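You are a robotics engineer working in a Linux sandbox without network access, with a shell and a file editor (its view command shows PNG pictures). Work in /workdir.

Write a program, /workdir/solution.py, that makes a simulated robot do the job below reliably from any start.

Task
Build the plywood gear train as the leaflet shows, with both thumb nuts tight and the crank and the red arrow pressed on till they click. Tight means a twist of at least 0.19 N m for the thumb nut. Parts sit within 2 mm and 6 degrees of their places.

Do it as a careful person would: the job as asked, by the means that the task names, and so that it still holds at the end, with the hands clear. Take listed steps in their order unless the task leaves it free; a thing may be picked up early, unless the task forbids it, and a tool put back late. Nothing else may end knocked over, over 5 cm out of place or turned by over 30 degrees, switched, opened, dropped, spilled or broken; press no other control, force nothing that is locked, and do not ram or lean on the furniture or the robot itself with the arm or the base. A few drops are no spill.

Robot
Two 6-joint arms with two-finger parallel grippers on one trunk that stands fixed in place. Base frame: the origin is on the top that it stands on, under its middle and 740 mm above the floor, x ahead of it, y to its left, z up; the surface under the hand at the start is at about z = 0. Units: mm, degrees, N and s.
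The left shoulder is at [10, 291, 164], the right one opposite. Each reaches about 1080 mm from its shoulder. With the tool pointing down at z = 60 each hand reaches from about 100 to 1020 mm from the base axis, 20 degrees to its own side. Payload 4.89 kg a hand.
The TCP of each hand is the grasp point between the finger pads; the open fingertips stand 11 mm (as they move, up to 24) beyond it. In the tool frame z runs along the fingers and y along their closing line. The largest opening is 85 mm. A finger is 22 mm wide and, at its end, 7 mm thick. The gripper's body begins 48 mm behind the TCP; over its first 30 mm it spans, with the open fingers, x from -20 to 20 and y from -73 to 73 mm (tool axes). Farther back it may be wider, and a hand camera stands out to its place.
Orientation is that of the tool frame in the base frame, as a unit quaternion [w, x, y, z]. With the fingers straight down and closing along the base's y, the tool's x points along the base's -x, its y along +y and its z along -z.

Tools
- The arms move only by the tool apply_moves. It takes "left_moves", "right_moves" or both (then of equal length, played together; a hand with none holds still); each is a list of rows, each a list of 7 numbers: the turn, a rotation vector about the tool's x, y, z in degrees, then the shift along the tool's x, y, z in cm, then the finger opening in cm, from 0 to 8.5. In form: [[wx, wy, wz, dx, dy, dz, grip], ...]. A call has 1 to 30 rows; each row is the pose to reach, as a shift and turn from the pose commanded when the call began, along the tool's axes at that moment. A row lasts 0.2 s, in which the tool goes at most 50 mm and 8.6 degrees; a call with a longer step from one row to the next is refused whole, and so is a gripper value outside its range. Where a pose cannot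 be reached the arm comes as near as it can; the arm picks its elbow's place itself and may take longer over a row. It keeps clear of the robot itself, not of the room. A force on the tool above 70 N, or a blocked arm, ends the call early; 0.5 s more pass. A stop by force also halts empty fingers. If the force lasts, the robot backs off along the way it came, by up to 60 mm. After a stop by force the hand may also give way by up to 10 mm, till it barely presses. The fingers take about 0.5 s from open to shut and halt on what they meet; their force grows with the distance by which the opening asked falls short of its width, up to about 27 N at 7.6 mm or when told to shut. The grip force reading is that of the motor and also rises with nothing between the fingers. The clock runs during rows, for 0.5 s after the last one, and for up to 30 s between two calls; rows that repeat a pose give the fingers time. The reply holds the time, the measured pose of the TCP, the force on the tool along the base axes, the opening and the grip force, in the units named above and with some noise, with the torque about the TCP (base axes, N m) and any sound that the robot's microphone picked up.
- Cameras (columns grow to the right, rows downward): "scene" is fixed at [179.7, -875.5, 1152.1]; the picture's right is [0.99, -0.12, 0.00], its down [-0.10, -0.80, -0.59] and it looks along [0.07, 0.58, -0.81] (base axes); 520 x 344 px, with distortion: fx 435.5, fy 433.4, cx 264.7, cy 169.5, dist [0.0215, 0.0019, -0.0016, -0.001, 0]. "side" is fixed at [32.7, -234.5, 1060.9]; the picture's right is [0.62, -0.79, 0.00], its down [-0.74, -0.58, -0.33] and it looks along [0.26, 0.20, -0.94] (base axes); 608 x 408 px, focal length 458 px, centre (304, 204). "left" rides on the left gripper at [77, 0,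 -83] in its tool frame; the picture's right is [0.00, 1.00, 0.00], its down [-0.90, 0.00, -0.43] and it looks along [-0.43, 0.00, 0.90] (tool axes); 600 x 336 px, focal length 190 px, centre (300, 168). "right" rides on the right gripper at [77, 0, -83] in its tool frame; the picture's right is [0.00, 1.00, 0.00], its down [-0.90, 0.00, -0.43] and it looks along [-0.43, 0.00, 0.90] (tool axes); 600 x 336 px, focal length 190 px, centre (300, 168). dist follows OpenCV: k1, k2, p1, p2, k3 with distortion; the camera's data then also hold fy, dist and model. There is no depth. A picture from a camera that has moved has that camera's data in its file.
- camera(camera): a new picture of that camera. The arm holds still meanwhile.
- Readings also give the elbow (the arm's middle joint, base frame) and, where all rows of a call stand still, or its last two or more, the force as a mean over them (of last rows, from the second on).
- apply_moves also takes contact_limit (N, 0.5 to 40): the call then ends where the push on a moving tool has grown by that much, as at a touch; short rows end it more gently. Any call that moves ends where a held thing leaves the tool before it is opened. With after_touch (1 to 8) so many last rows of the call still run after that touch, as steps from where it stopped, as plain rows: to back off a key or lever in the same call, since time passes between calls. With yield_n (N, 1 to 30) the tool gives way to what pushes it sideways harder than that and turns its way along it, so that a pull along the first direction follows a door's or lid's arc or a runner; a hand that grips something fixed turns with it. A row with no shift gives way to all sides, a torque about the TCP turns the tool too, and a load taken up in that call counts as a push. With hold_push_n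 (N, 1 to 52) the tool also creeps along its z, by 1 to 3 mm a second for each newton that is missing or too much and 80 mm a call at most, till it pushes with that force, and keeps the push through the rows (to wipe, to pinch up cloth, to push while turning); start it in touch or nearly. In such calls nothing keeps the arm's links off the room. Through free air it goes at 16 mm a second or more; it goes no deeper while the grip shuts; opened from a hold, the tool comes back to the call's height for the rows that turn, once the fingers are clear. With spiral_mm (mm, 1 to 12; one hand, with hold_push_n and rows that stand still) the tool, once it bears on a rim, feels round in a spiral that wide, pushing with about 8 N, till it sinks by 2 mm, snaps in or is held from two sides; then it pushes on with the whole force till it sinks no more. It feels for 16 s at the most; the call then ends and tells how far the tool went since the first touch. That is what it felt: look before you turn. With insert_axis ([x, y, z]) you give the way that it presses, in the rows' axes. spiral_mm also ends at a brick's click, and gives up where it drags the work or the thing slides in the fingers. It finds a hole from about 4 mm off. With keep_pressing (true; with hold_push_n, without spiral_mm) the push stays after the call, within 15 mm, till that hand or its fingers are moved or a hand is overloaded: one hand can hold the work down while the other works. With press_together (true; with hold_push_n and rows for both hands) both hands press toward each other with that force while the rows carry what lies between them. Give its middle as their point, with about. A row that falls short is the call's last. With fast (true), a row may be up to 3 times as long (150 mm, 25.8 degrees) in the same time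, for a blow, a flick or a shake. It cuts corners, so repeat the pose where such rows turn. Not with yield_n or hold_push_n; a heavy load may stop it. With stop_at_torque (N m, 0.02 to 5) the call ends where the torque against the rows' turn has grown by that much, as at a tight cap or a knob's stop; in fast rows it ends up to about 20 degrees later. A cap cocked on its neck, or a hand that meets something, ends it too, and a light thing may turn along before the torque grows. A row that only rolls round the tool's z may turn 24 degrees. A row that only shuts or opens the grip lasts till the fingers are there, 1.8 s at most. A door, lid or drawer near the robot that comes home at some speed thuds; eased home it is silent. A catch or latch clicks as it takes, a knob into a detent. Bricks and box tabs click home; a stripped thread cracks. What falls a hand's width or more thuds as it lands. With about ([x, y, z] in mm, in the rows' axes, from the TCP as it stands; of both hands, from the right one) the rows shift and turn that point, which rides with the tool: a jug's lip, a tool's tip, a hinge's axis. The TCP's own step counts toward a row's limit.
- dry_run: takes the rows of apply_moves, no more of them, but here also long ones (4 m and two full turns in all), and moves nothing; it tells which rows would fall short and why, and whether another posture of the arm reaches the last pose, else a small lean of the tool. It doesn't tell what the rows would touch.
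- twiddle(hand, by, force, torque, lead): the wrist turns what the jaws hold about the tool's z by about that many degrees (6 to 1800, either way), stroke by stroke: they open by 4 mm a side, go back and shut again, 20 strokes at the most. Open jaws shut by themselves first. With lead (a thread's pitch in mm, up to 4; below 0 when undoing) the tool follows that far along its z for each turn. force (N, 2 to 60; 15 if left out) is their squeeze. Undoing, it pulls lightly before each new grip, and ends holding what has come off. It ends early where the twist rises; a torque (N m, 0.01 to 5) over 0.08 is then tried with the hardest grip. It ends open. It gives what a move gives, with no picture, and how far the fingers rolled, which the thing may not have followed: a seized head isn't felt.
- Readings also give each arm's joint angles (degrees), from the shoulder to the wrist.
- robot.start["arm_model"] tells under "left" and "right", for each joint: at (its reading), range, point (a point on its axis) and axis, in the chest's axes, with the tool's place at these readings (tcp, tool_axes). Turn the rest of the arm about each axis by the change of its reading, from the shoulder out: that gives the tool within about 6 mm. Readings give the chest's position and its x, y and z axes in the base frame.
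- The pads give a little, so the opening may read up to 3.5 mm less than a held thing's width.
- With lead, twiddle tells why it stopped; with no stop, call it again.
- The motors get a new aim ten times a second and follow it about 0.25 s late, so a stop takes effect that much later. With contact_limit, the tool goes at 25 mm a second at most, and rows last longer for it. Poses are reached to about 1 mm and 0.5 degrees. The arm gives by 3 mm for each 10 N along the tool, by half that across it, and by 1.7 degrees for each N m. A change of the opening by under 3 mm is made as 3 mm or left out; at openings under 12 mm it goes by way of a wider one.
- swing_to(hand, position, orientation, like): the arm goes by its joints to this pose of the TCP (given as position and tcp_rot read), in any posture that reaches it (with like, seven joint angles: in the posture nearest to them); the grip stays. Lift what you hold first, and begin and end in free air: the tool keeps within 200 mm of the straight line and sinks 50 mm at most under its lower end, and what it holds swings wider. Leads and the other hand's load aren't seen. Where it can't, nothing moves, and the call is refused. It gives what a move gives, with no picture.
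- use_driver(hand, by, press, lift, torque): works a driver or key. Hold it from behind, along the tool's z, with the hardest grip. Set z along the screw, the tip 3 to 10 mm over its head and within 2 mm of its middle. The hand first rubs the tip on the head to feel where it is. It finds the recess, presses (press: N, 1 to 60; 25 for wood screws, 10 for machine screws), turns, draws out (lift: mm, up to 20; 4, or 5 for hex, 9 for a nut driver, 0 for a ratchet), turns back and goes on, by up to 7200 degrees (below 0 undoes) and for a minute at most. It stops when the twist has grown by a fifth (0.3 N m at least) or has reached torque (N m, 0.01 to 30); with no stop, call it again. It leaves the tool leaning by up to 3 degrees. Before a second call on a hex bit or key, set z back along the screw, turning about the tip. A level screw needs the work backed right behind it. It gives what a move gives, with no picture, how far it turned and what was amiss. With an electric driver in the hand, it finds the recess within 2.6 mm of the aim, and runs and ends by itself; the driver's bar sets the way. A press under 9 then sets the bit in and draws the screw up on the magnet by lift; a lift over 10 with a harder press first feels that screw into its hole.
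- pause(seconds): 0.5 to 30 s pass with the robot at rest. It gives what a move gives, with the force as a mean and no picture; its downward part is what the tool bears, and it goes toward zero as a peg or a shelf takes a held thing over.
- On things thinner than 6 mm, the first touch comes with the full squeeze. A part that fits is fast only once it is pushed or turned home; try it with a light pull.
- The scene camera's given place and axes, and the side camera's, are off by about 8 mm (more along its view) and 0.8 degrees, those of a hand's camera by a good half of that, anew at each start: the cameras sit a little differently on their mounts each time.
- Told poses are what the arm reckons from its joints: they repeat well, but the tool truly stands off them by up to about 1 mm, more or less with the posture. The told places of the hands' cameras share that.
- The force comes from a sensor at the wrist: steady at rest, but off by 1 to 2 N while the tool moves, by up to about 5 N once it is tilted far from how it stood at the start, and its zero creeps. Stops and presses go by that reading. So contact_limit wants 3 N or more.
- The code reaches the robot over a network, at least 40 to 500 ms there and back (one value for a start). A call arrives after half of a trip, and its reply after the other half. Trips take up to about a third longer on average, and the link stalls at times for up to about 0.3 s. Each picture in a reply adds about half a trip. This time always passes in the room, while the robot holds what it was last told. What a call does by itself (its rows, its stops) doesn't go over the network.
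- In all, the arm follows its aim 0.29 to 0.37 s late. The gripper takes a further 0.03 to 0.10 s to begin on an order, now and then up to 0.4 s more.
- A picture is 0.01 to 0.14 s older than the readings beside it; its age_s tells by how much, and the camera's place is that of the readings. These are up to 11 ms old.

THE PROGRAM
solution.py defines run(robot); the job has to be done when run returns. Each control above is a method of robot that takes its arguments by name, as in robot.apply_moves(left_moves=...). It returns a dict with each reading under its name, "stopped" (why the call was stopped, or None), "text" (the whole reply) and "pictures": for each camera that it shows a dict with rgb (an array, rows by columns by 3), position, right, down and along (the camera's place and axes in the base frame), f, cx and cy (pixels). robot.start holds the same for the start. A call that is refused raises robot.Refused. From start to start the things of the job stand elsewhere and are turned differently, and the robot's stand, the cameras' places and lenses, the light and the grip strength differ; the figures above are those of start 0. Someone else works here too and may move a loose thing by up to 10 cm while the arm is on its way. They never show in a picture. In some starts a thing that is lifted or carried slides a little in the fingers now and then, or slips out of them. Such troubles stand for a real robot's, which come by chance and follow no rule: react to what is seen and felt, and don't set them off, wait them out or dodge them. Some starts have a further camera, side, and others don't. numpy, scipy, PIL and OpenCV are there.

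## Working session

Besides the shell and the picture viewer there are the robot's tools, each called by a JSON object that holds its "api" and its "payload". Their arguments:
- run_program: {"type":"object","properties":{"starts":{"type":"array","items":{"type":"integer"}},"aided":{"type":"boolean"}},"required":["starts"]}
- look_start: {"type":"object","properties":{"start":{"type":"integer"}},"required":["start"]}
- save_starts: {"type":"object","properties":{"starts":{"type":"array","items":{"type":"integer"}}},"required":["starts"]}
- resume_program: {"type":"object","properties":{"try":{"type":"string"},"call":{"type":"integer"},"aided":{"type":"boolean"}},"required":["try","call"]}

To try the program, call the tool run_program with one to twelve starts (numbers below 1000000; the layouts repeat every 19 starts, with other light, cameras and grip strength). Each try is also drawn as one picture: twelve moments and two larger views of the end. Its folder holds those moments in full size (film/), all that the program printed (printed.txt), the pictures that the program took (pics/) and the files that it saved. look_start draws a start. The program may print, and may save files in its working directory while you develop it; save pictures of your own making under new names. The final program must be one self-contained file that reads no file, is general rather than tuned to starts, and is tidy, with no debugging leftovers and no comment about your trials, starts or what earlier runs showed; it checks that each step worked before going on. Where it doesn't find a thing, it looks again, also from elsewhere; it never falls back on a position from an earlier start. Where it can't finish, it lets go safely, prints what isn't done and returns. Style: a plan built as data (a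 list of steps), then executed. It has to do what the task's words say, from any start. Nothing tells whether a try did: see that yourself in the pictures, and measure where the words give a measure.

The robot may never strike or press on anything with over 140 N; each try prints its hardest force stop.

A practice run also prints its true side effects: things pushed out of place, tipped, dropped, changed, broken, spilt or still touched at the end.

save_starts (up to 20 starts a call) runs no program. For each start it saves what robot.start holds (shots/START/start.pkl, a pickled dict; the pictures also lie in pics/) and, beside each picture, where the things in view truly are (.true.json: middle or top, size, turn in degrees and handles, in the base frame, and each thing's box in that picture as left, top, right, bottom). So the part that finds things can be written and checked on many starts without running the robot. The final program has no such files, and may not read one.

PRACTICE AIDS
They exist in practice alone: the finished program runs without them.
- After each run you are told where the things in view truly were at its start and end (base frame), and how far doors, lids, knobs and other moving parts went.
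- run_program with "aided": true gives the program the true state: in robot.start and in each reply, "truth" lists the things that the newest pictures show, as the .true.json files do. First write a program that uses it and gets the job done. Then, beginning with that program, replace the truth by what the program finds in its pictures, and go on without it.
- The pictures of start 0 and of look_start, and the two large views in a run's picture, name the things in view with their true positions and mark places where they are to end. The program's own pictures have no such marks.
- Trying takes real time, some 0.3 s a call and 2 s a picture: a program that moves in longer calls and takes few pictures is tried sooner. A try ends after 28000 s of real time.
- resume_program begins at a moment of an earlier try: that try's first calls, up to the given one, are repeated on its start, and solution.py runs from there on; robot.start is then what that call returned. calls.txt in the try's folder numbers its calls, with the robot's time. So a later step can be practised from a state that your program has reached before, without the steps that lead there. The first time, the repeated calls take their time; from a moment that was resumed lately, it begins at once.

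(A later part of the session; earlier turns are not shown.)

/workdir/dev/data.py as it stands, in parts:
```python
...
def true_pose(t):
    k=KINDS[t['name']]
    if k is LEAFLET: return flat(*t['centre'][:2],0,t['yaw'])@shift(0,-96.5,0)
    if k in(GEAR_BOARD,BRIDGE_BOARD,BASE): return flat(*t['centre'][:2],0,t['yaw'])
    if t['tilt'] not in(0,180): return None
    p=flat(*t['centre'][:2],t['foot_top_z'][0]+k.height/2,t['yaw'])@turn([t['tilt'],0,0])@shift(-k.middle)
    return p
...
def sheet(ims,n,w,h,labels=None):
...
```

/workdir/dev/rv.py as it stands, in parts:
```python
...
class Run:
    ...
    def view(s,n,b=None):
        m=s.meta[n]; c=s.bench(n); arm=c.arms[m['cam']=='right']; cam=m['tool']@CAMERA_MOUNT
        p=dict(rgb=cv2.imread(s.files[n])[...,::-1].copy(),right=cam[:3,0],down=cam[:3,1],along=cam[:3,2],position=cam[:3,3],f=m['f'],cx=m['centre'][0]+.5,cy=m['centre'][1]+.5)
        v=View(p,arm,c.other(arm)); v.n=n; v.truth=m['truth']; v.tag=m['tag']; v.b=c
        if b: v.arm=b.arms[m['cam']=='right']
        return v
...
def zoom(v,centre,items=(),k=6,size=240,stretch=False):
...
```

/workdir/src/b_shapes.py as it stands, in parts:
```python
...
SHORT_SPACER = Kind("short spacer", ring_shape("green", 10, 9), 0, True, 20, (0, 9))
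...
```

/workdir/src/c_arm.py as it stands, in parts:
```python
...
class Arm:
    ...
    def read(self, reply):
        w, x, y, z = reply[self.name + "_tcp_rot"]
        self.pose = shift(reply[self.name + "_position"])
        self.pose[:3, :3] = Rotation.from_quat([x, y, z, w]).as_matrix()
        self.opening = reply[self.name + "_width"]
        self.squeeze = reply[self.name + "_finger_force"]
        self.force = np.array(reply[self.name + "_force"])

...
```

```bash
cd /workdir && cat dev/spy.py dev/mk.py dev/build.py dev/log.sh dev/ed.py dev/rv.py dev/data.py dev/s2.py dev/s1.py dev/p1.py; ls runs | tail -30; df -h . | tail -1
```

```text
# ---- development harness: logs calls, views and beliefs; can resume at a step
import sys,pickle,time,traceback,base64,zlib
np.set_printoptions(precision=2,suppress=True,linewidth=200)
RESUME=None; LIMIT=2300; AFTER=None
#RESUME#
class Spy:
    def __init__(s,robot):
        s.robot=robot; s.start=robot.start; s.Refused=robot.Refused; s.n=0; s.truth=[]; s.views=[]; s.states={}; s.clock=0; s.last=robot.start
    def __getattr__(s,name):
        def f(**k):
            s.n+=1
            if s.clock>LIMIT: raise RuntimeError('too long')
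            try: r=getattr(s.robot,name)(**k)
            except s.Refused as e: print('  #%d %s REFUSED %s'%(s.n,name,e)); raise
            if r.get('truth') is not None and name=='camera': s.truth=r['truth']
            if 'clock' in r and name!='camera': s.clock=r['clock']
            h='left' if 'left_moves' in k or k.get('hand')=='left' else 'right'
            o={a:b for a,b in k.items() if not a.endswith('_moves')}
            extra=' | '.join(l for l in r.get('text','').split('\n') if l and not l.split(':')[0].replace('left_','').replace('right_','') in('clock','position','tcp_rot','force','wrist_torque','width','finger_force','joint angles','elbow','chest position','chest axes','truth','mean force','head pan, tilt') and 'joints allow' not in l)
            if name not in('camera','pause'):
                if h+'_position' in r: print('  #%d %.0fs %s %s%s %s p%s %s w%.1f %s'%(s.n,s.clock,name.replace('apply_moves',''),h[0],len(k.get(h+'_moves',[])),' '.join('%s=%s'%(a[:7],np.round(b,2) if not isinstance(b,str) else b) for a,b in o.items()),np.array(r[h+'_position']),'F%s T%s'%(np.array(r[h+'_force']),np.array(r[h+'_wrist_torque'])) if extra else '',r[h+'_width'],extra[:520]))
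                else: print('  #%d %s %s'%(s.n,name,extra[:200]))
            elif 'sound' in extra: print('  #%d %s'%(s.n,extra[:200]))
            return r
        return f
ALLKINDS={k.name:k for k in(BASE,LEAFLET,GEAR_BOARD,BRIDGE_BOARD,*KIT)}
NAMES={'base':'gear train base','gear board':'gear parts board','bridge board':'bridge parts board','leaflet':'gear train leaflet'}
def vs_truth(spy,kind,pose):
    T=[t for t in spy.truth if t['name']==NAMES.get(kind.name,kind.name)]
    c=apply(pose,kind.middle); txt='%s c%s yaw %.1f tilt %.1f'%(kind.name,c,yaw_of(pose),tilt_of(pose))
    if T:
        t=min(T,key=lambda t:norm(c-t['centre'])); txt+=' ~err%s yaw %.0f tilt %.0f'%(np.round(c-t['centre'],1),t['yaw'],t['tilt'])
    return txt
def state_of(b):
    return dict(things=[(t.kind.name,t.pose.copy()) for t in b.things],fitted={PLAN.index(s):b.things.index(t) for s,t in b.fitted.items() if t in b.things},left=b.left,
        arms=[dict(mount=a.mount.copy(),cast=a.cast,home=a.home.copy(),pose=a.pose.copy(),opening=a.opening,grip=a.grip,hold=a.hold.copy(),origin=a.origin,load=b.things.index(a.load) if a.load in b.things else None) for a in b.arms])
def restore(b,st):
    b.things=[Thing(ALLKINDS[n],np.array(p)) for n,p in st['things']]; b.base=b.things[0] if b.things else None; b.left=st['left']; b.walls=room_walls(b.left,b.things[1])
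    b.fitted={PLAN[i]:b.things[j] for i,j in st['fitted'].items()}
    for a,d in zip(b.arms,st['arms']):
        a.mount,a.cast,a.home,a.grip,a.hold=d['mount'],d['cast'],d['home'],d['grip'],d['hold']; a.origin=d.get('origin'); a.load=None if d['load'] is None else b.things[d['load']]
def wrap_method(cls,name,before=None,after=None):
    old=getattr(cls,name)
    def new(self,*a,**k):
        ctx=before(self,*a,**k) if before else None
        if ctx=='skip': return
        try: r=old(self,*a,**k)
        except Trouble as e:
            if name in('attempt','survey'): print('TROUBLE #%d %s'%(self.robot.n,e))
            raise
        if after: after(self,r,ctx,*a,**k)
        return r
    setattr(cls,name,new)
def hook():
    def pic(b,v,_,arm):
        v.n=b.robot.n; b.robot.views.append(dict(n=v.n,cam=arm.name,tool=v.tool,state=state_of(b),truth=b.robot.truth,tag=[f.name for f in traceback.extract_stack() if f.name not in('new','pic','picture','<module>','run')][-4:],f=v.f,centre=v.centre))
    wrap_method(Bench,'picture',after=pic)
    def pre_survey(b):
        if RESUME: restore(b,RESUME['state']); return 'skip'
    def surveyed(b,r,_):
        print('wall',b.left,[(a.name,(inverse(CAMERA_MOUNT)@a.mount)[:3,3],turn_of(inverse(CAMERA_MOUNT)@a.mount)) for a in b.arms])
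        b.robot.truth=[t for v in b.robot.views for t in v['truth']]
        for t in b.things: print(' found',vs_truth(b.robot,t.kind,t.pose))
    wrap_method(Bench,'survey',pre_survey,surveyed)
    def pre_step(b,step):
        i=PLAN.index(step)
        if RESUME and i<RESUME['step']: return 'skip'
        if STOP is not None and i>=STOP: return 'skip'
        print('=== step',i,step,'call',b.robot.n,'clock',b.robot.clock); b.robot.states.setdefault(i,dict(step=i,call=b.robot.n,state=state_of(b))); sys.stdout.flush()
    def post_step(b,r,_,step):
        t=b.fitted[step]; l=inverse(b.base.pose)@t.pose
        print(' done',r,'local',apply(l,t.kind.middle)-t.kind.middle-(step.x,0,step.z),'spin %.1f'%wrap(yaw_of(l),t.kind.period or 1),vs_truth(b.robot,t.kind,t.pose))
    wrap_method(Builder,'carry_out',pre_step,lambda b,r,c,step:(post_step(b,r,c,step),globals().get('after_step',lambda *a:0)(b,step))); wrap_method(Builder,'attempt')
    wrap_method(Bench,'walk_round',after=lambda b,r,_,arm,t,*a:r and print(' round',len(r),vs_truth(b.robot,t.kind,t.pose)))
    wrap_method(Bench,'spot',after=lambda b,r,_,t,*a:print(' spot',b.robot.n,r,vs_truth(b.robot,t.kind,t.pose)))
    wrap_method(Planner,'choose_move',after=lambda b,r,_,t,*a:print(' move',r.arm.name,'direct' if r.direct else 'interim','lean %.0f/%.0f worth %.2f open %.0f daring %d'%(lean_of(t.pose@r.grasp),lean_of(r.goal@r.grasp),r.worth,r.opening,b.daring),'goal',r.goal[:3,3],'tilt %.0f'%tilt_of(r.goal)))
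    def seen(b,r,old,view):
        arm=view.arm; c=arm.load.kind.middle; print(' load',b.robot.n,'sup',np.round(r,2),'d',np.round(apply(arm.hold,c)-apply(old,c),1),np.round(turn_of(arm.hold@inverse(old)),1),vs_truth(b.robot,arm.load.kind,arm.load.pose))
    wrap_method(Handler,'see_load',lambda b,v:[v.arm.hold.copy()],lambda b,r,o,v:seen(b,r,o[0],v))
    wrap_method(Bench,'refit_base',lambda b,*a:[b.base.pose.copy()],lambda b,r,o,*a:print(' base sup %.2f'%r,'d',(b.base.pose-o[0])[:2,3],'%.2f'%wrap(yaw_of(b.base.pose)-yaw_of(o[0])),vs_truth(b.robot,BASE,b.base.pose).split('~')[-1]))
    wrap_method(Rig,'feel',after=lambda b,r,_,arm,goal,*a,**k:print('   felt',r,'miss',np.round((arm.pose-goal)[:3,3],1),'h %.1f'%b.height(arm.load.kind,arm.pose@arm.hold) if arm.load else ''))
    wrap_method(Builder,'find_on_pin',after=lambda b,r,_,step,t,v:print(' onpin',b.robot.n,'%.1f'%r,vs_truth(b.robot,t.kind,t.pose)))
    wrap_method(Builder,'read_shaft',after=lambda b,r,_,t:print(' shaft',b.robot.n,vs_truth(b.robot,t.kind,t.pose)))
    wrap_method(Bench,'take_stock',after=lambda b,r,_,v:b.fitted and print(' stock',[(t.kind.name,t.middle.round().tolist()) for t in b.things if t not in b.fitted.values()]))
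    global fit
    old_fit=fit
    def fit(*a,**k):
        r=old_fit(*a,**k); who=sys._getframe(1); name=who.f_code.co_name
        if name=='<genexpr>': name=who.f_back.f_code.co_name
        if name in('take','walk_round','find_on_pin','read_square'): SUP.setdefault(name,[]).append(round(r[1],2))
        return r
    def sups(name): return lambda *a:print('   sups',name,SUP.pop(name,''),SUP.pop('read_square',''))
    wrap_method(Bench,'walk_round',after=lambda b,r,*a:r and sups('walk_round')()); wrap_method(Builder,'find_on_pin',after=sups('find_on_pin')); wrap_method(Handler,'take',after=sups('take'))
    wrap_method(Builder,'read_shaft',after=sups(''))
SUP={}
STOP=None
#STOP#
_run=run
def run(robot):
    out=sys.stdout; sys.stdout=open('log.txt','w'); spy=Spy(robot); hook(); t0=time.process_time()
    if RESUME: spy.n=RESUME['call']
    try: _run(spy)
    except Exception as e: traceback.print_exc(file=sys.stdout); print('EXC',repr(e),file=out)
    finally:
        print('END clock',spy.clock,'cpu %.0f'%(time.process_time()-t0),'MB',__import__('resource').getrusage(0).ru_maxrss//1000); sys.stdout.flush()
        pickle.dump(dict(views=spy.views,states=spy.states),open('spy.pkl','wb'))
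        lines=[l.strip() for l in open('log.txt')]
        print([l[4:12] for l in lines if l.startswith('=== step')][-1:],[l[8:70] for l in lines if l.startswith('TROUBLE')][:9],[l[:60] for l in lines if l.startswith(('END','Stopped','The gear'))],file=out)
# mk.py [run_dir step] [stop=N] [extra.py]: builds a dev solution with the spy
import sys,pickle,base64,zlib
sys.path.insert(0,'/workdir/dev')
from build import build
a=sys.argv[1:]; spy=open('/workdir/dev/spy.py').read(); extra=''
for x in list(a):
    if x.startswith('stop='): spy=spy.replace('#STOP#','STOP='+x[5:]); a.remove(x)
    if x.endswith('.py'): extra+=open(x).read(); a.remove(x)
if a:
    st=pickle.load(open('/workdir/runs/%s/spy.pkl'%a[0],'rb'))['states'][int(a[1])]
    spy=spy.replace('#RESUME#','RESUME=pickle.loads(zlib.decompress(base64.b64decode(%r)))'%base64.b64encode(zlib.compress(pickle.dumps(st))))
    print('resume',a[0],'call',st['call'])
open('/workdir/solution.py','w').write(build()+'\n'+extra+'\n'+spy)
import sys,glob
def build(extra=None,mods=None):
    fs=sorted(glob.glob('/workdir/src/*.py'))
    if mods: fs=[f for f in fs if f.split('/')[-1][0] in mods]
    s=''.join(open(f).read() for f in fs)
    if extra: s+='\n\n'+''.join(open(e).read() for e in extra)
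    return s
if __name__=='__main__':
    open('/workdir/solution.py','w').write(build(sys.argv[1:]))
#!/bin/sh
# log.sh run [from-pattern] : the log without plain moves
sed -n "/${2:-^wall\|^===}/,\$p" /workdir/runs/$1/log.txt | grep -v '^  #.* w[0-9.]* $' | grep -v '^  File\|^    [a-z~^]\|^ *[~^]*$' | sed 's/; the commanded pose now lies on the row.s line, as far along as the tool got//; s/the force on the tool changed by as much as was asked/TOUCH/; s/; the commanded pose is now the measured one//' | cut -c1-${3:-420}
def sub(f,old,new,count=1):
    p='/workdir/src/'+f if '/' not in f else '/workdir/'+f; s=open(p).read()
    assert s.count(old)>=1,(f,old[:60]); assert count!=1 or s.count(old)==1,(f,'many',old[:60])
    open(p,'w').write(s.replace(old,new))
def between(f,a,b,new):
    p='/workdir/src/'+f; s=open(p).read(); i=s.index(a); j=s.index(b,i) if b else len(s)
    open(p,'w').write(s[:i]+new+s[j:])
# reload the views of a run
exec(open('/workdir/dev/data.py').read())
ALLKINDS={k.name:k for k in(BASE,LEAFLET,GEAR_BOARD,BRIDGE_BOARD,*KIT)}
class Stub:
    class Refused(Exception): pass
    def __init__(s,n): s.start=pickle.load(open(f'/workdir/shots/{n%19}/start.pkl','rb'))
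class Run:
    def __init__(s,name):
        s.name=name; s.dir='/workdir/runs/'+name; s.d=pickle.load(open(s.dir+'/spy.pkl','rb')); s.meta={m['n']:m for m in s.d['views']}; s.stub=Stub(int(name.split('start')[1]))
        s.files=sorted(f for f in glob.glob(s.dir+'/pics/*.png') if ('left' in f or 'right' in f) and not os.path.basename(f).startswith('000'))
        s.files.sort(key=lambda f:int(os.path.basename(f).split('_')[0])); s.files=dict(zip(s.meta,s.files[-len(s.meta):]))
    def bench(s,n):
        st=s.meta[n]['state']; b=Builder(s.stub)
        b.things=[Thing(ALLKINDS[k],np.array(p)) for k,p in st['things']]; b.base=b.things[0] if b.things else None; b.left=st['left']; b.walls=room_walls(b.left,b.things[1]) if b.things else []
        b.fitted={PLAN[i]:b.things[j] for i,j in st['fitted'].items()}
        for a,d in zip(b.arms,st['arms']):
            a.mount,a.cast,a.home,a.grip,a.hold,a.pose,a.opening=d['mount'],d['cast'],d['home'],d['grip'],d['hold'],d['pose'],d['opening']; a.aim=a.pose; a.load=None if d['load'] is None else b.things[d['load']]
        return b
    def view(s,n,b=None):
        m=s.meta[n]; c=s.bench(n); arm=c.arms[m['cam']=='right']; cam=m['tool']@CAMERA_MOUNT
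        p=dict(rgb=cv2.imread(s.files[n])[...,::-1].copy(),right=cam[:3,0],down=cam[:3,1],along=cam[:3,2],position=cam[:3,3],f=m['f'],cx=m['centre'][0]+.5,cy=m['centre'][1]+.5)
        v=View(p,arm,c.other(arm)); v.n=n; v.truth=m['truth']; v.tag=m['tag']; v.b=c
        if b: v.arm=b.arms[m['cam']=='right']
        return v
    def near(s,v,kind,place):
        return min((t for t in v.b.things if t.kind is kind),key=lambda t:norm(t.middle[:2]-place[:2]))
def zoom(v,centre,items=(),k=6,size=240,stretch=False):
    u=v.project(np.array(centre,float)[None])[0]; M=np.array([[k,0,size/2-k*u[0]],[0,k,size/2-k*u[1]]],float)
    im=cv2.warpAffine(v.rgb[...,::-1].copy(),M,(size,size),flags=cv2.INTER_CUBIC)
    if stretch: im=cv2.normalize(im,None,0,255,cv2.NORM_MINMAX)
    for kind,p in items:
        pts,_,off,tr=v.compare(kind,p,[],1)
        if len(pts):
            for q,w in zip(v.project(pts),tr): cv2.circle(im,tuple(np.round(M@[*q,1]).astype(int).tolist()),1,(255,0,255) if w>.2 else (255,255,0),-1)
    return im
import pickle,glob,sys,os,time
sys.path.insert(0,'/workdir/dev')
from build import build
exec(build())
from truths import truth
KINDS={k.name:k for k in(BASE,SHORT_SPACER,TALL_SPACER,SLEEVE,NUT,PINION,OUTPUT_GEAR,DOUBLE_GEAR,BRIDGE,CRANK,ARROW)}
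KINDS.update({'gear train base':BASE,'gear parts board':GEAR_BOARD,'bridge parts board':BRIDGE_BOARD,'gear train leaflet':LEAFLET})
RUNS={int(r.split('start')[1]):r for r in sorted(glob.glob('/workdir/runs/00[78]_start*')) if os.path.exists(r+'/shots.pkl') and os.path.getsize(r+'/shots.pkl')>3e6}
def load(s):
    st=pickle.load(open(f'/workdir/shots/{s%19}/start.pkl','rb')); A={n:Arm(n,st) for n in('left','right')}
    V=[]
    for p in pickle.load(open(RUNS[s]+'/shots.pkl','rb')):
        a=A[p['cam']]; o=A['left' if p['cam']=='right' else 'right']; a.pose=p['tool']; o.pose=p['other']; v=View(p,a,o); v.tag=p['tag']; V.append(v)
    T=truth(s%19)
    for t in pickle.load(open(RUNS[s]+'/parts.pkl','rb')).values():
        if not any(t['name']==u['name'] and norm(np.array(t['centre'])-u['centre'])<4 for u in T): T.append(t)
    return A,V,T
def true_pose(t):
    k=KINDS[t['name']]
    if k is LEAFLET: return flat(*t['centre'][:2],0,t['yaw'])@shift(0,-96.5,0)
    if k in(GEAR_BOARD,BRIDGE_BOARD,BASE): return flat(*t['centre'][:2],0,t['yaw'])
    if t['tilt'] not in(0,180): return None
    p=flat(*t['centre'][:2],t['foot_top_z'][0]+k.height/2,t['yaw'])@turn([t['tilt'],0,0])@shift(-k.middle)
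    return p
def overlay(v,items,k=3,pad=14,crop=True):
    im=cv2.resize(v.rgb[...,::-1].copy(),None,fx=k,fy=k,interpolation=cv2.INTER_CUBIC); U=[]
    for kind,pose in items:
        pts,_,off,tr=v.compare(kind,pose,[],1)
        if not len(pts): continue
        uv=v.project(pts); U.append(uv)
        for p,w in zip(uv,tr): cv2.circle(im,tuple(np.round((p+.5)*k-.5).astype(int).tolist()),1 if k>1 else 0,(255,0,255) if w>.2 else (255,255,0),-1)
    if crop and U:
        U=np.vstack(U); a=np.maximum(U.min(0)-pad,0)*k; b=(U.max(0)+pad)*k; im=im[int(a[1]):int(b[1]),int(a[0]):int(b[0])]
    return im
def sheet(ims,n,w,h,labels=None):
    out=[]
    for i,im in enumerate(ims):
        k=min(w/im.shape[1],h/im.shape[0]); im=cv2.resize(im,None,fx=k,fy=k,interpolation=cv2.INTER_AREA if k<1 else cv2.INTER_CUBIC)[:h,:w]
        t=np.zeros((h,w,3),'u1'); t[:im.shape[0],:im.shape[1]]=im if im.ndim==3 else im[...,None]
        if labels: cv2.putText(t,str(labels[i]),(2,12),0,.42,(0,255,255),1)
        out.append(t)
    while len(out)%n: out.append(out[0]*0)
    return np.vstack([np.hstack(out[i:i+n]) for i in range(0,len(out),n)])
def calibrated(s):
    A,V,T=load(s); b=true_pose([t for t in T if 'base' in t['name']][0]); out={}
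    for n,a in A.items():
        vs=[v for v in V if v.arm is a and v.tag in('base',)]
        if vs: out[n]=calibrate(a,b,vs,[])
    return A,V,T,out
def prepared(s):
    A,V,T=load(s); b=true_pose([t for t in T if 'base' in t['name']][0]); ok=[]
    for n,a in A.items():
        a.cast=colour_cast([v for v in V if v.arm is a][0])
        vs=[v for v in V if v.arm is a and v.tag in('base','low')]
        if vs: calibrate(a,b,vs,[]); ok.append(a)
    return A,[v for v in V if v.arm in ok],T
# caches all load pictures
exec(open('/workdir/dev/s1.py').read().split("if __name__")[0])
def load_views(pattern='01[2-9]_*'):
    out=[]
    for R,n,m,k,h,t,d,first in loads(pattern):
        try: v=R.view(n)
        except Exception: continue
        out.append((R.name[1:]+' %d'%n,v,k,h,t,d,first))
    return out
if __name__=='__main__':
    E={}
    for name,v,k,h,t,d,first in load_views('01[4-9]_*'):
        if norm(d)>1.7 or not first: continue
        c=apply(h,k.middle); axes=v.tool@shift(c); ray=unit(c-v.arm.mount[:3,3])
        p,s=fit(k,v.tool@h,[v],(),(5,1,5,.5,8,3),(2,2,1.5,1,1,1,1,1),axes)
        e=apply(inverse(v.tool)@p,k.middle)-c
        E.setdefault(k.name,[]).append((e@ray,s))
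    for k,e in E.items(): print(k,' '.join('%.1f'%a for a,s in e),'| sup %.2f'%np.mean([s for a,s in e]))
# true slides in the fingers, in tool axes, for every picture with a load
exec(open('/workdir/dev/rv.py').read())
def loads(pattern='01[2-9]_*'):
    for d in sorted(glob.glob('/workdir/runs/'+pattern+'/spy.pkl')):
        R=Run(d.split('/')[3]); nominal=None; last=None
        for n,m in R.meta.items():
            a=m['state']['arms'][m['cam']=='right']
            if a['load'] is None: nominal=None; continue
            name=m['state']['things'][a['load']][0]; k=ALLKINDS[name]
            first=nominal is None
            if first: nominal=a['hold']
            c=apply(m['tool']@nominal,k.middle); T=[t for t in m['truth'] if t['name']==name]
            if not T: continue
            t=min(T,key=lambda t:norm(c-t['centre']))
            yield R,n,m,k,nominal,t,(t['centre']-c)@m['tool'][:3,:3],first
if __name__=='__main__':
    A=[]
    for R,n,m,k,h,t,d,first in loads():
        dt=t['tilt']-tilt_of(m['tool']@h)
        if first: A.append(d)
        if first and (norm(d)>1.7 or abs(wrap(dt,180))>2.5): print(R.name,n,k.name,'lean %.0f'%lean_of(m['tool']),'down',(-m['tool'][2,:3]).round(2),'d',d.round(1),'dtilt %.0f'%wrap(dt,180))
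    A=np.array(A); ok=np.linalg.norm(A,axis=1)<1.7; print(len(A),A[ok].mean(0),A[ok].std(0))
# offline: plans for every part of every layout, from true poses (tilted ones from the vision data)
exec(open('/workdir/dev/data.py').read()); exec(open('/workdir/dev/fake.py').read())
import multiprocessing as mp
SEATS=[(SHORT_SPACER,AXLES[2],21.8),(TALL_SPACER,AXLES[3],21.8),(PINION,AXLES[0],21.8),(DOUBLE_GEAR,AXLES[1],21.8),(DOUBLE_GEAR,AXLES[2],30.8),(OUTPUT_GEAR,AXLES[3],39.8),(SLEEVE,POSTS[0],20),(SLEEVE,POSTS[1],20),(BRIDGE,0,56),(NUT,POSTS[0],62),(NUT,POSTS[1],62),(CRANK,AXLES[0],79.8),(ARROW,AXLES[3],79.8)]
def guess(t,things):
    k=KINDS[t['name']]; p=true_pose(t)
    if p is not None: return p
    S=Search([],things); R=np.array([(turn(t['yaw']*Z)@turn(t['tilt']*toward(a)))[:3,:3] for a in range(0,360,10)])
    R=np.array([(turn(y*Z)@turn(t['tilt']*X))[:3,:3] for y in range(0,360,5)])
    P=S.resting(k,R,k.middle,np.array(t['centre'][:2]))
    return P[np.argmin(P[:,2,3])]
def world(n):
    f=Fake(n); J=Planner(f); T=truth(n)
    if n in{s%19 for s in RUNS}: T=load([s for s in RUNS if s%19==n][0])[2]
    for t in sorted(T,key=lambda t:-t['size'][0]): J.things.append(Thing(KINDS[t['name']],guess(t,J.things)))
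    J.base=J.loose(BASE)[0]; J.turn_cradle()
    J.left=[t for t in T if 'leaflet' in t['name']][0]['centre'][1]+690
    J.walls=room_walls(J.left,J.loose(LEAFLET)[0]); J.arms[0].home[1,3]=min(J.arms[0].home[1,3],J.left-210)
    for a in J.arms: a.pose=a.home.copy()
    return J
def describe(part,m):
    return '%s l%.0f/%.0f w%.2f%s'%(m.arm.name[0],lean_of(part.pose@m.grasp),lean_of(m.goal@m.grasp),m.worth,'' if m.opening>part.kind.width+10 else ' narrow')
def one(n):
    J=world(n); out='%d: '%n; t0=time.time()
    for i,(k,x,z) in enumerate(SEATS):
        seat=J.base.pose@shift(x,0,z); L=J.loose(k)
        if not L: out+=k.name+' MISSING; '; continue
        part=L[0]; arm=J.nearest_arm(part.middle); txt=''
        for j in range(4):
            try: m=J.choose_move(part,seat); d=m.direct
            except Trouble: txt+='STUCK R%.0f t%.0f'%(norm((part.middle-arm.root)[:2]),tilt_of(part.pose)); break
            if d:
                if txt or lean_of(part.pose@m.grasp)>15 or m.worth<1.3 or m.arm is not arm: txt+=describe(part,m)
                break
            txt+='via(%s t%.0f) '%(describe(part,m),tilt_of(m.goal)); g=m.goal
            up=Z*np.sign(g[2,2]) if k.reversible else Z
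            part.pose=g if between(g[:3,2],up)>70 else Search([],J.others(part)).resting(k,(turn(aligning(g[:3,2],up))@g)[None,:3,:3],k.middle,apply(g,k.middle)[:2])[0]
        if txt: out+=k.name[:8]+' '+txt+'; '
        part.pose=seat; J.fitted[i]=part
    return out+'%.0fs'%(time.time()-t0)
if __name__=='__main__':
    for k in set(s[0] for s in SEATS): print(k.name,len(grasps(k)[0]),end='; ')
    print()
    with mp.Pool(2) as P:
        for t in P.imap(one,[int(a) for a in sys.argv[1:]] or range(19)): print(t,flush=True)
008_start34
009_start23
010_start23
011_start23
012_start21
012_start23
012_start29
012_start32
012_start35
012_start37
013_start23
013_start29
013_start37
014_start38
014_start39
014_start42
014_start43
014_start48
014_start51
014_start54
014_start56
016_start26
017_start57
017_start62
017_start63
017_start64
017_start66
017_start70
017_start72
017_start74
/dev/vda        252G  2.8G   79G   4% /
```

```bash
cd /workdir && for r in 57 62 63 64 72; do echo "#### $r"; grep -n 'TROUBLE\|^=== step' runs/017_start$r/log.txt | cut -c1-130 | tail -16; done; ls runs/017_start57 runs/017_start57/film
```

```text
#### 57
49:=== step 0 the short spacer on the third axle call 74 clock 132.0
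66:TROUBLE #90 the short spacer slipped out of the fingers
79:TROUBLE #105 the short spacer is no longer where it was
110:TROUBLE #182 no short spacer is to be seen
141:TROUBLE #259 no short spacer is to be seen
172:TROUBLE #336 no short spacer is to be seen
203:TROUBLE #413 no short spacer is to be seen
234:TROUBLE #490 no short spacer is to be seen
#### 62
130:TROUBLE #141 the tall spacer meets nothing where its seat should be
167:=== step 2 the drive pinion on the first axle call 171 clock 389.7
225:=== step 3 the double gear on the second axle call 231 clock 531.5
256:=== step 4 the double gear on the third axle call 255 clock 590.0
285:=== step 5 the output gear on the fourth axle call 278 clock 643.0
319:=== step 6 the pillar sleeve on the first post call 310 clock 709.1
335:TROUBLE #333 the pillar sleeve has moved
349:TROUBLE #351 the pillar sleeve has moved
377:=== step 7 the pillar sleeve on the second post call 373 clock 830.0
461:TROUBLE #456 the pillar sleeve can't be taken the right way
544:TROUBLE #537 the pillar sleeve can't be taken the right way
628:TROUBLE #619 the pillar sleeve can't be taken the right way
712:TROUBLE #701 the pillar sleeve can't be taken the right way
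741:TROUBLE #728 there is no clear way for the right hand
831:TROUBLE #816 the pillar sleeve can't be taken the right way
916:TROUBLE #899 the pillar sleeve can't be taken the right way
#### 63
49:=== step 0 the short spacer on the third axle call 74 clock 113.5
76:=== step 1 the tall spacer on the fourth axle call 96 clock 181.2
87:TROUBLE #107 the fingers did not close on the tall spacer as they should
117:=== step 2 the drive pinion on the first axle call 132 clock 246.9
152:TROUBLE #176 the drive pinion has moved
167:TROUBLE #195 the drive pinion has moved
182:TROUBLE #214 the drive pinion has moved
197:TROUBLE #233 the drive pinion has moved
212:TROUBLE #252 the drive pinion has moved
227:TROUBLE #271 the drive pinion has moved
242:TROUBLE #290 the drive pinion has moved
#### 64
49:=== step 0 the short spacer on the third axle call 74 clock 133.6
75:TROUBLE #97 the short spacer is not on its pin
87:TROUBLE #111 the short spacer is no longer where it was
118:TROUBLE #188 no short spacer is to be seen
149:TROUBLE #265 no short spacer is to be seen
180:TROUBLE #342 no short spacer is to be seen
211:TROUBLE #419 no short spacer is to be seen
242:TROUBLE #496 no short spacer is to be seen
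#### 72
298:=== step 7 the pillar sleeve on the second post call 296 clock 571.4
327:=== step 8 the bridge plate on the sleeves call 319 clock 620.0
353:=== step 9 the thumb nut tight on the first post call 340 clock 659.4
384:TROUBLE #371 the right hand has no room over the base
387:TROUBLE #372 the right hand has no room over the base
406:=== step 10 the thumb nut tight on the second post call 385 clock 924.2
421:TROUBLE #405 the thumb nut has moved
469:=== step 11 the arrow pressed on the output gear call 448 clock 1203.0
515:=== step 12 the crank pressed on the drive pinion call 490 clock 1300.4
548:TROUBLE #523 the crank is not on its pin
569:TROUBLE #550 the crank is no longer where it was
606:TROUBLE #634 no crank is to be seen
645:TROUBLE #720 no crank is to be seen
684:TROUBLE #806 no crank is to be seen
723:TROUBLE #892 no crank is to be seen
762:TROUBLE #978 no crank is to be seen
runs/017_start57:
calls.txt
film
film.png
log.txt
pics
printed.txt
solution.py
spy.pkl

runs/017_start57/film:
00_0s.png
01_25s.png
02_68s.png
03_90s.png
04_122s.png
05_215s.png
06_271s.png
07_416s.png
08_525s.png
09_659s.png
10_925s.png
11_1002s.png
```

```bash
cd /workdir && sed -n '49,80p' runs/017_start57/log.txt | cut -c1-330; echo; sed -n '49,88p' runs/017_start64/log.txt | cut -c1-330; echo; sed -n '515,570p' runs/017_start72/log.txt | cut -c1-330
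```

```text
=== step 0 the short spacer on the third axle call 74 clock 132.0
  #75 164s  r3  p[ 330.7 -500.   260.1]  w85.2 
  #76 166s  l4  p[351.6 423.2 106. ]  w85.2 
 spot 78 True short spacer c[319.84 415.46   4.49] yaw -144.9 tilt 0.0 ~err[-0.2  0.5 -0.5] yaw 49 tilt 0
 move left direct lean 0/0 worth 1.71 open 36 daring 0 goal [266.25 -35.21  20.27] tilt 0
  #79 170s  l1  p[351.6 423.2 105.8]  w36.0 
  #80 176s  l24  p[320.3 415.6 115.7]  w36.0 
  #83 184s  l29 contact=6.0 p[321.  415.5  25.8]  w36.0 
   felt False miss [-0.  -0.2  0.5] 
  #84 186s  l1  p[321.  415.5  25.7]  w18.8 
  #85 188s  l4  p[321.  415.8 115.4]  w18.4 
   sups take [0.58, 0.5] 
  #86 194s  l30  p[295.4 201.4 155.9]  w18.4 
  #87 201s  l26  p[265.6 -34.8 132.9]  w18.4 
 load 89 sup 0.48 d [-2.6  0.2  7.7] [-0.   1.2 -0.1] short spacer c[263.2  -34.54 103.73] yaw -175.4 tilt 1.4 ~err[-1.8  0.5 -5.3] yaw 12 tilt 2
 base sup 0.52 d [-0.01 -0.21] -0.04 err[ 0.2 -0.2 -0.4] yaw 170 tilt 0
  #90 206s  l15 contact=4 p[268.9 -36.1 108.5] F[-1.   0.3 -0.5] T[-0.05 -0.13  0.01] w0.0 stopped in row 14 (left hand): the held thing left the tool; the commanded pose is now the measured one
TROUBLE #90 the short spacer slipped out of the fingers
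the short spacer on the third axle: the short spacer slipped out of the fingers
  #91 208s  l4  p[269.1 -35.9 198.7]  w0.0 
  #92 215s  l30  p[329.4 376.1 259.2]  w0.0 
  #93 216s  l1  p[329.9 380.1 260.2]  w0.0 
  #94 220s  r14  p[295.8 -46.5 105.7]  w85.2 
 spot 96 False short spacer c[268.9 -36.1   4.5] yaw 0.0 tilt 0.0 ~err[-32.1 -19.1 -20.5] yaw -89 tilt 180
  #97 223s  r3  p[270.9 -37.7 212.2]  w85.2 
 spot 99 False short spacer c[268.9 -36.1   4.5] yaw 0.0 tilt 0.0 ~err[-32.1 -19.1 -20.5] yaw -89 tilt 180
  #100 230s  r16  p[270.  -34.1 211.8]  w85.2 
 spot 102 False short spacer c[268.9 -36.1   4.5] yaw 0.0 tilt 0.0 ~err[-32.1 -19.1 -20.5] yaw -89 tilt 180
  #103 235s  r12  p[267.7 -34.9 211.6]  w85.2 
 spot 105 False short spacer c[268.9 -36.1   4.5] yaw 0.0 tilt 0.0 ~err[-32.1 -19.1 -20.5] yaw -89 tilt 180
TROUBLE #105 the short spacer is no longer where it was
the short spacer on the third axle: the short spacer is no longer where it was

=== step 0 the short spacer on the third axle call 74 clock 133.6
  #75 166s  r4  p[ 330.6 -500.3  260. ]  w85.3 
  #76 169s  l12  p[168.1 263.7 104.7]  w85.3 
 spot 78 True short spacer c[128.86 297.3    4.5 ] yaw -41.7 tilt 180.0 ~err[-0.1  0.3 -0.5] yaw -76 tilt 0
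 move left direct lean 30/30 worth 0.81 open 36 daring 0 goal [294.44 -18.64  31.09] tilt 180
  #79 173s  l1  p[168.4 263.7 104.6]  w36.3 
  #80 179s  l23  p[149.1 279.7 115.3]  w36.3 
  #83 188s  l29 contact=6.0 p[131.3 294.2  27.6]  w36.3 
   felt False miss [ 0.3 -0.5 -0.4] 
  #84 189s  l1  p[131.5 294.2  27.7]  w18.9 
  #85 191s  l4  p[148.1 279.3 114.9]  w18.9 
   sups take [0.53, 0.51] 
  #86 194s  l11  p[295.4 -22.5 136.1]  w18.9 
 load 88 sup 0.52 d [ 2.4  0.  -0. ] [-0.  -0.1  0.3] short spacer c[295.19 -20.58 111.52] yaw -84.7 tilt 179.9 ~err[-0.8  2.4 -1.5] yaw -102 tilt 0
 base sup 0.57 d [-0.43  0.09] -0.03 err[-0.1 -0.4  0. ] yaw -84 tilt 0
  #89 199s  l13 contact=4 p[294.2 -20.   97.8]  w18.9 
   felt False miss [ 0.1  0.4 -0.2] h 68.8
 load 91 sup 0.52 d [ 0.1 -0.1 -0. ] [-0.   0.2  0. ] short spacer c[294.21 -18.27  73.38] yaw -84.2 tilt 179.9 ~err[ 0.2  1.7 -1.6] yaw -101 tilt 0
 base sup 0.54 d [ 0.04 -0.27] 0.01 err[-0.  -0.7 -0.2] yaw -84 tilt 0
  #92 203s  l17 contact=8.0 p[294.1 -21.   91.3] F[ 0.7  0.2 -1.3] T[0.02 0.07 0.03] w18.9 stopped in row 5 (left hand): the force on the tool changed by as much as was asked; the commanded pose now lies on the row's line, as far along as the tool got
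   felt True miss [ 0.1 -0.4 45. ] h 62.3
  #93 211s  l3 hold_pu=8 spiral_=4 insert_=[0.5  0.01 0.87] p[294.1 -18.9  48.9] F[ 0.4  0.4 -0.3] T[0.01 0.04 0.01] w18.9 the left tool went since the first touch: [-0.1, 1.8, -41.9] | stopped in row 3 (left hand): it sank and bears again, or is held from two sides; the commanded pose is now the measured one
  #94 212s  l2 contact=8.0 p[294.2 -18.9  48.9]  w18.9 
   felt False miss [0.1 0.  2.6] h 19.9
  #95 214s  l1  p[294.2 -18.9  48.9]  w30.4 
 base sup 0.52 d [-0.02 -0.37] 0.04 err[-0.  -1.  -0.2] yaw -84 tilt 0
TROUBLE #97 the short spacer is not on its pin
the short spacer on the third axle: the short spacer is not on its pin
  #98 218s  l4  p[294.  -18.8 136.6]  w30.4 
  #99 222s  l17  p[329.9 431.8 257.2]  w30.4 
  #100 226s  r13  p[321.1 -25.3 139. ]  w85.3 
 spot 102 False short spacer c[294.25 -16.77  24.41] yaw -84.4 tilt 179.2 ~err[ 0.2  1.2 -2.6] yaw -104 tilt 0
  #103 229s  r3  p[295.3 -17.9 245.2]  w85.3 
 spot 105 False short spacer c[294.25 -16.77  24.41] yaw -84.4 tilt 179.2 ~err[ 0.2  1.2 -2.6] yaw -104 tilt 0
  #106 235s  r16  p[294.4 -15.  245.7]  w85.3 
 spot 108 False short spacer c[294.25 -16.77  24.41] yaw -84.4 tilt 179.2 ~err[ 0.2  1.2 -2.6] yaw -104 tilt 0
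  #109 241s  r12  p[292.7 -17.  245.3]  w85.3 
 spot 111 False short spacer c[294.25 -16.77  24.41] yaw -84.4 tilt 179.2 ~err[ 0.2  1.2 -2.6] yaw -104 tilt 0
TROUBLE #111 the short spacer is no longer where it was
the short spacer on the third axle: the short spacer is no longer where it was

=== step 12 the crank pressed on the drive pinion call 490 clock 1300.4
  #491 1307s  r30  p[ 326.1 -432.3  251.9]  w0.0 
  #492 1309s  r4  p[ 329.8 -499.5  259.3]  w0.0 
  #493 1312s  l10  p[346.9 218.8 119.2]  w38.4 
  #496 1317s  l12  p[309.  241.2 118.4]  w38.4 
  #499 1320s  l6  p[286.5 230.3 118.3]  w38.9 
 base sup 0.69 d [-0.31 -0.26] -0.37 err[-0.2 -0.1  0. ] yaw -96 tilt 0
 shaft 501 drive pinion c[313.51 202.4   56.24] yaw -78.5 tilt 0.0 ~err[-0.5 -0.6  0.2] yaw 102 tilt 0
   sups   [0.31, 0.17, 0.19, 0.2, 0.18]
  #502 1326s  l18  p[329.8 500.4 259.4]  w38.9 
  #503 1329s  r10  p[ 339.7 -211.1  137.7]  w0.0 
 spot 505 True crank c[ 318.41 -203.51   26.77] yaw -58.3 tilt 0.0 ~err[ 0.4  0.5 -0.2] yaw -58 tilt 0
 move right direct lean 0/0 worth 1.49 open 38 daring 0 goal [313.54 202.49  79.83] tilt 0
  #506 1333s  r1  p[ 339.7 -211.1  137.6]  w38.0 
  #507 1335s  r5  p[ 328.2 -197.4  132.6]  w38.0 
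  #510 1343s  r29 contact=6.0 p[ 328.  -197.3   42.6]  w38.0 
   felt False miss [-0.4  0.4 -0.3] 
  #511 1344s  r1  p[ 328.  -197.2   42.7]  w21.6 
  #512 1346s  r4  p[ 328.  -197.5  132.2]  w21.6 
   sups take [0.43, 0.42] 
  #513 1349s  r11  p[312.2 202.8 134.3]  w21.6 
 load 515 sup 0.37 d [0.4 0.2 0. ] [ 0.   0.1 -0.4] crank c[301.13 200.35 118.25] yaw -77.9 tilt 0.2 ~err[0.1 0.4 0.3] yaw -78 tilt 0
 base sup 0.56 d [0.11 0.78] -0.02 err[-0.1  0.7 -0.1] yaw -96 tilt 0
  #516 1352s  r4 contact=4 p[313.3 202.8 124.2]  w21.6 
   felt False miss [-0.5 -0.3 -0.2] h 97.5
 load 518 sup 0.35 d [ 0.1 -0.   0. ] [ 0.  -0.1 -0. ] crank c[301.72 200.66 108.25] yaw -78.4 tilt 0.1 ~err[-0.3  0.7  0.3] yaw -78 tilt 0
 base sup 0.55 d [-0.13 -0.14] -0.03 err[-0.2  0.6 -0.1] yaw -96 tilt 0
  #519 1356s  r7 contact=8.0 p[313.6 203.3 108.4] F[ 0.5 -0.8  1.2] T[0.11 0.03 0.02] w21.6 stopped in row 7 (right hand): the force on the tool changed by as much as was asked; the commanded pose now lies on the row's line, as far along as the tool got
   felt True miss [-0.3  0.4  5.2] h 81.7
  #520 1359s  r7 contact=6.0 p[313.5 203.3 108.5]  w21.6 
   felt False miss [-0.2  0.3 -0.2] h 81.8
  #521 1360s  r1  p[313.4 203.3 108.4]  w31.5 
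 base sup 0.58 d [0.04 0.04] -0.01 err[-0.2  0.6 -0.1] yaw -96 tilt 0
TROUBLE #523 the crank is not on its pin
the crank pressed on the drive pinion: the crank is not on its pin
  #524 1363s  r4  p[313.5 202.5 197.7]  w31.5 
  #525 1367s  r17  p[ 329.2 -500.5  258.7]  w31.5 
  #526 1370s  l10  p[347.8 218.3 119.8]  w38.9 
  #529 1375s  l10  p[309.9 241.2 118.7]  w38.9 
  #532 1377s  l2  p[303.4 239.5 118.9]  w38.9 
 base sup 0.62 d [-0.21 -0.43] 0.12 err[-0.4  0.2 -0. ] yaw -96 tilt 0
 shaft 534 drive pinion c[313.25 202.66  56.18] yaw -93.0 tilt 0.0 ~err[-0.8 -0.3  0.2] yaw 87 tilt 0
   sups   [0.0, 0.0, 0.0, 0.0, 0.0]
  #535 1380s  l3  p[293.3 231.7 194.7]  w38.9 
 spot 537 True crank c[335.21 314.7   23.41] yaw -109.6 tilt 60.3 ~err[ 34.2 111.7 -68.6] yaw -93 tilt 4
  #538 1384s  l5  p[326.6 341.8 124.9]  w38.4 
 spot 540 False crank c[335.21 314.7   23.41] yaw -109.6 tilt 60.3 ~err[ 34.2 111.7 -68.6] yaw -93 tilt 4
  #541 1389s  l3  p[330.8 316.2 231.7]  w38.9 
 spot 543 False crank c[335.21 314.7   23.41] yaw -109.6 tilt 60.3 ~err[ 34.2 111.7 -68.6] yaw -93 tilt 4
  #544 1399s  l30  p[335.9 311.1 231.5]  w38.9 
  #545 1400s  l1  p[335.8 311.  231.4]  w38.9 
 spot 547 False crank c[335.21 314.7   23.41] yaw -109.6 tilt 60.3 ~err[ 34.2 111.7 -68.6] yaw -93 tilt 4
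  #548 1409s  l16  p[337.8 317.3 231.7]  w38.9 
 spot 550 False crank c[335.21 314.7   23.41] yaw -109.6 tilt 60.3 ~err[ 34.2 111.7 -68.6] yaw -93 tilt 4
TROUBLE #550 the crank is no longer where it was
the crank pressed on the drive pinion: the crank is no longer where it was
```

```bash
cd /workdir && grep -l 'left the tool' runs/*/log.txt | while read f; do echo "## $f"; grep -B4 'left the tool' $f | cut -c1-170; done; echo; grep -c 'has moved\|no longer' runs/01[2-7]*/log.txt | tr '\n' ' '
```

```text
## runs/012_start35/log.txt
  #114 222s  l23 contact=6 p[250.1 165.1  49.3]  w29.7 
   felt False miss [ 0.24 -0.26  0.31] [ 0.19  0.15 -0.15] 
  #115 223s  l1  p[250.1 165.1  49.6]  w14.1 
  #116 225s  l4  p[249.4 165.5 139.1]  w14.1 
  #117 227s  l24  p[252.5 134.9 178.1] F[-0.7 -0.1 -0.2] T[ 0.03 -0.08  0.  ] w0.0 heard: thud | stopped in row 8 (left hand): the held thing left the tool; the commanded
TROUBLE in attempt : the left hand did not arrive (stopped in row 8 (left hand): the held thing left the tool; the commanded pose is now the measured one)
TROUBLE in carry_out : the left hand did not arrive (stopped in row 8 (left hand): the held thing left the tool; the commanded pose is now the measured one)
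--
    self.follow(arm, way)
    ~~~~~~~~~~~^^^^^^^^^^
  File "solution.py", line 1146, in follow
    raise Trouble(f"the {arm.name} hand did not arrive ({reply['stopped'] or 'out of reach'})")
<run_path>.Trouble: the left hand did not arrive (stopped in row 8 (left hand): the held thing left the tool; the commanded pose is now the measured one)
## runs/014_start39/log.txt
  #134 257s  l17  p[471.8 360.5 138.8]  w29.6 
  #137 266s  l29 contact=6.0 p[472.6 360.8  48.8]  w29.6 
   felt False miss [ 0.6  0.1 -0.4] 
  #138 268s  l1  p[472.7 360.8  48.8]  w14.1 
  #139 269s  l4  p[472.2 360.2 138.6] F[ 0.6 -0.1  0.4] T[ 0.02  0.09 -0.03] w0.0 stopped in row 4 (left hand): the held thing left the tool; the commanded pose is now th
## runs/017_start57/log.txt
  #86 194s  l30  p[295.4 201.4 155.9]  w18.4 
  #87 201s  l26  p[265.6 -34.8 132.9]  w18.4 
 load 89 sup 0.48 d [-2.6  0.2  7.7] [-0.   1.2 -0.1] short spacer c[263.2  -34.54 103.73] yaw -175.4 tilt 1.4 ~err[-1.8  0.5 -5.3] yaw 12 tilt 2
 base sup 0.52 d [-0.01 -0.21] -0.04 err[ 0.2 -0.2 -0.4] yaw 170 tilt 0
  #90 206s  l15 contact=4 p[268.9 -36.1 108.5] F[-1.   0.3 -0.5] T[-0.05 -0.13  0.01] w0.0 stopped in row 14 (left hand): the held thing left the tool; the commanded pose
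## runs/017_start66/log.txt
   felt False miss [-0.   0.3 -0.5] 
  #351 725s  r1  p[ 289.7 -195.3   42.1]  w26.0 
  #352 727s  r4  p[ 289.8 -195.3  133.1]  w26.0 
   sups take [0.57, 0.51] 
  #353 730s  r29  p[ 288.8 -141.2  157.8] F[ 0.3 -0.5 -1. ] T[ 0.09  0.01 -0.04] w0.0 heard: thud | stopped in row 11 (right hand): the held thing left the tool; the comm

runs/012_start21/log.txt:1 runs/012_start23/log.txt:6 runs/012_start29/log.txt:1 runs/012_start32/log.txt:0 runs/012_start35/log.txt:0 runs/012_start37/log.txt:1 runs/014_start38/log.txt:0 runs/014_start39/log.txt:0 runs/014_start42/log.txt:0 runs/014_start43/log.txt:0 runs/014_start48/log.txt:0 runs/014_start51/log.txt:0 runs/014_start54/log.txt:10 runs/014_start56/log.txt:0 runs/017_start57/log.txt:2 runs/017_start62/log.txt:4 runs/017_start63/log.txt:14 runs/017_start64/log.txt:2 runs/017_start66/log.txt:0 runs/017_start70/log.txt:0 runs/017_start72/log.txt:6 runs/017_start74/log.txt:0 
```

```bash
cd /workdir && export OMP_NUM_THREADS=1 OPENBLAS_NUM_THREADS=1 && cat > dev/t3.py <<'E'
exec(open('/workdir/dev/rv.py').read())
ims=[];L=[]
R=Run('017_start64')
for n in (88,91,97):
    v=R.view(n); t=[t for t in v.truth if t['name']=='short spacer'][0]; p=true_pose(t)
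    ims+= [zoom(v,t['centre'],[],6,300),zoom(v,t['centre'],[(SHORT_SPACER,p)],6,300)]; L+=[n,'truth']
R=Run('017_start72')
for n in (518,523,529):
    v=R.view(n); t=[t for t in v.truth if t['name']=='crank'][0]; print(t)
    ims+= [zoom(v,t['centre'],[],3,300)]; L+=[n]
R=Run('017_start57')
for n in (89,96,99):
    v=R.view(n); t=[t for t in v.truth if t['name']=='short spacer'][0]; print(t)
    ims+= [zoom(v,t['centre'],[],3,300)]; L+=[n]
cv2.imwrite('v/a.png',sheet(ims,6,300,300,L))
E
python dev/t3.py
```

```text
{'name': 'crank', 'centre': [302.0, 200.0, 108.0], 'size': [22.0, 46.0, 22.0], 'yaw': -78.0, 'tilt': 0, 'foot_top_z': [97.0, 119.0]}
{'name': 'crank', 'centre': [301.0, 203.0, 92.0], 'size': [22.0, 46.0, 22.0], 'yaw': -93.0, 'tilt': 4, 'foot_top_z': [79.0, 105.0]}Traceback (most recent call last):
  File "/workdir/dev/t3.py", line 9, in <module>
    v=R.view(n); t=[t for t in v.truth if t['name']=='crank'][0]; print(t)
  File "<string>", line 20, in view
KeyError: 529
```

```bash
cd /workdir && export OMP_NUM_THREADS=1 OPENBLAS_NUM_THREADS=1 && sed -i 's/(518,523,529)/(518,523,531)/' dev/t3.py && python dev/t3.py
```

```text
{'name': 'crank', 'centre': [302.0, 200.0, 108.0], 'size': [22.0, 46.0, 22.0], 'yaw': -78.0, 'tilt': 0, 'foot_top_z': [97.0, 119.0]}
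{'name': 'crank', 'centre': [301.0, 203.0, 92.0], 'size': [22.0, 46.0, 22.0], 'yaw': -93.0, 'tilt': 4, 'foot_top_z': [79.0, 105.0]}
{'name': 'crank', 'centre': [301.0, 203.0, 92.0], 'size': [22.0, 46.0, 22.0], 'yaw': -93.0, 'tilt': 4, 'foot_top_z': [79.0, 105.0]}
{'name': 'short spacer', 'centre': [265.0, -35.0, 109.0], 'size': [20.0, 20.0, 9.0], 'yaw': 12.0, 'tilt': 2, 'foot_top_z': [104.0, 114.0]}
{'name': 'short spacer', 'centre': [301.0, -17.0, 25.0], 'size': [20.0, 20.0, 9.0], 'yaw': -89.0, 'tilt': 180, 'foot_top_z': [20.0, 29.0]}
{'name': 'short spacer', 'centre': [301.0, -17.0, 25.0], 'size': [20.0, 20.0, 9.0], 'yaw': -89.0, 'tilt': 180, 'foot_top_z': [20.0, 29.0]}
```

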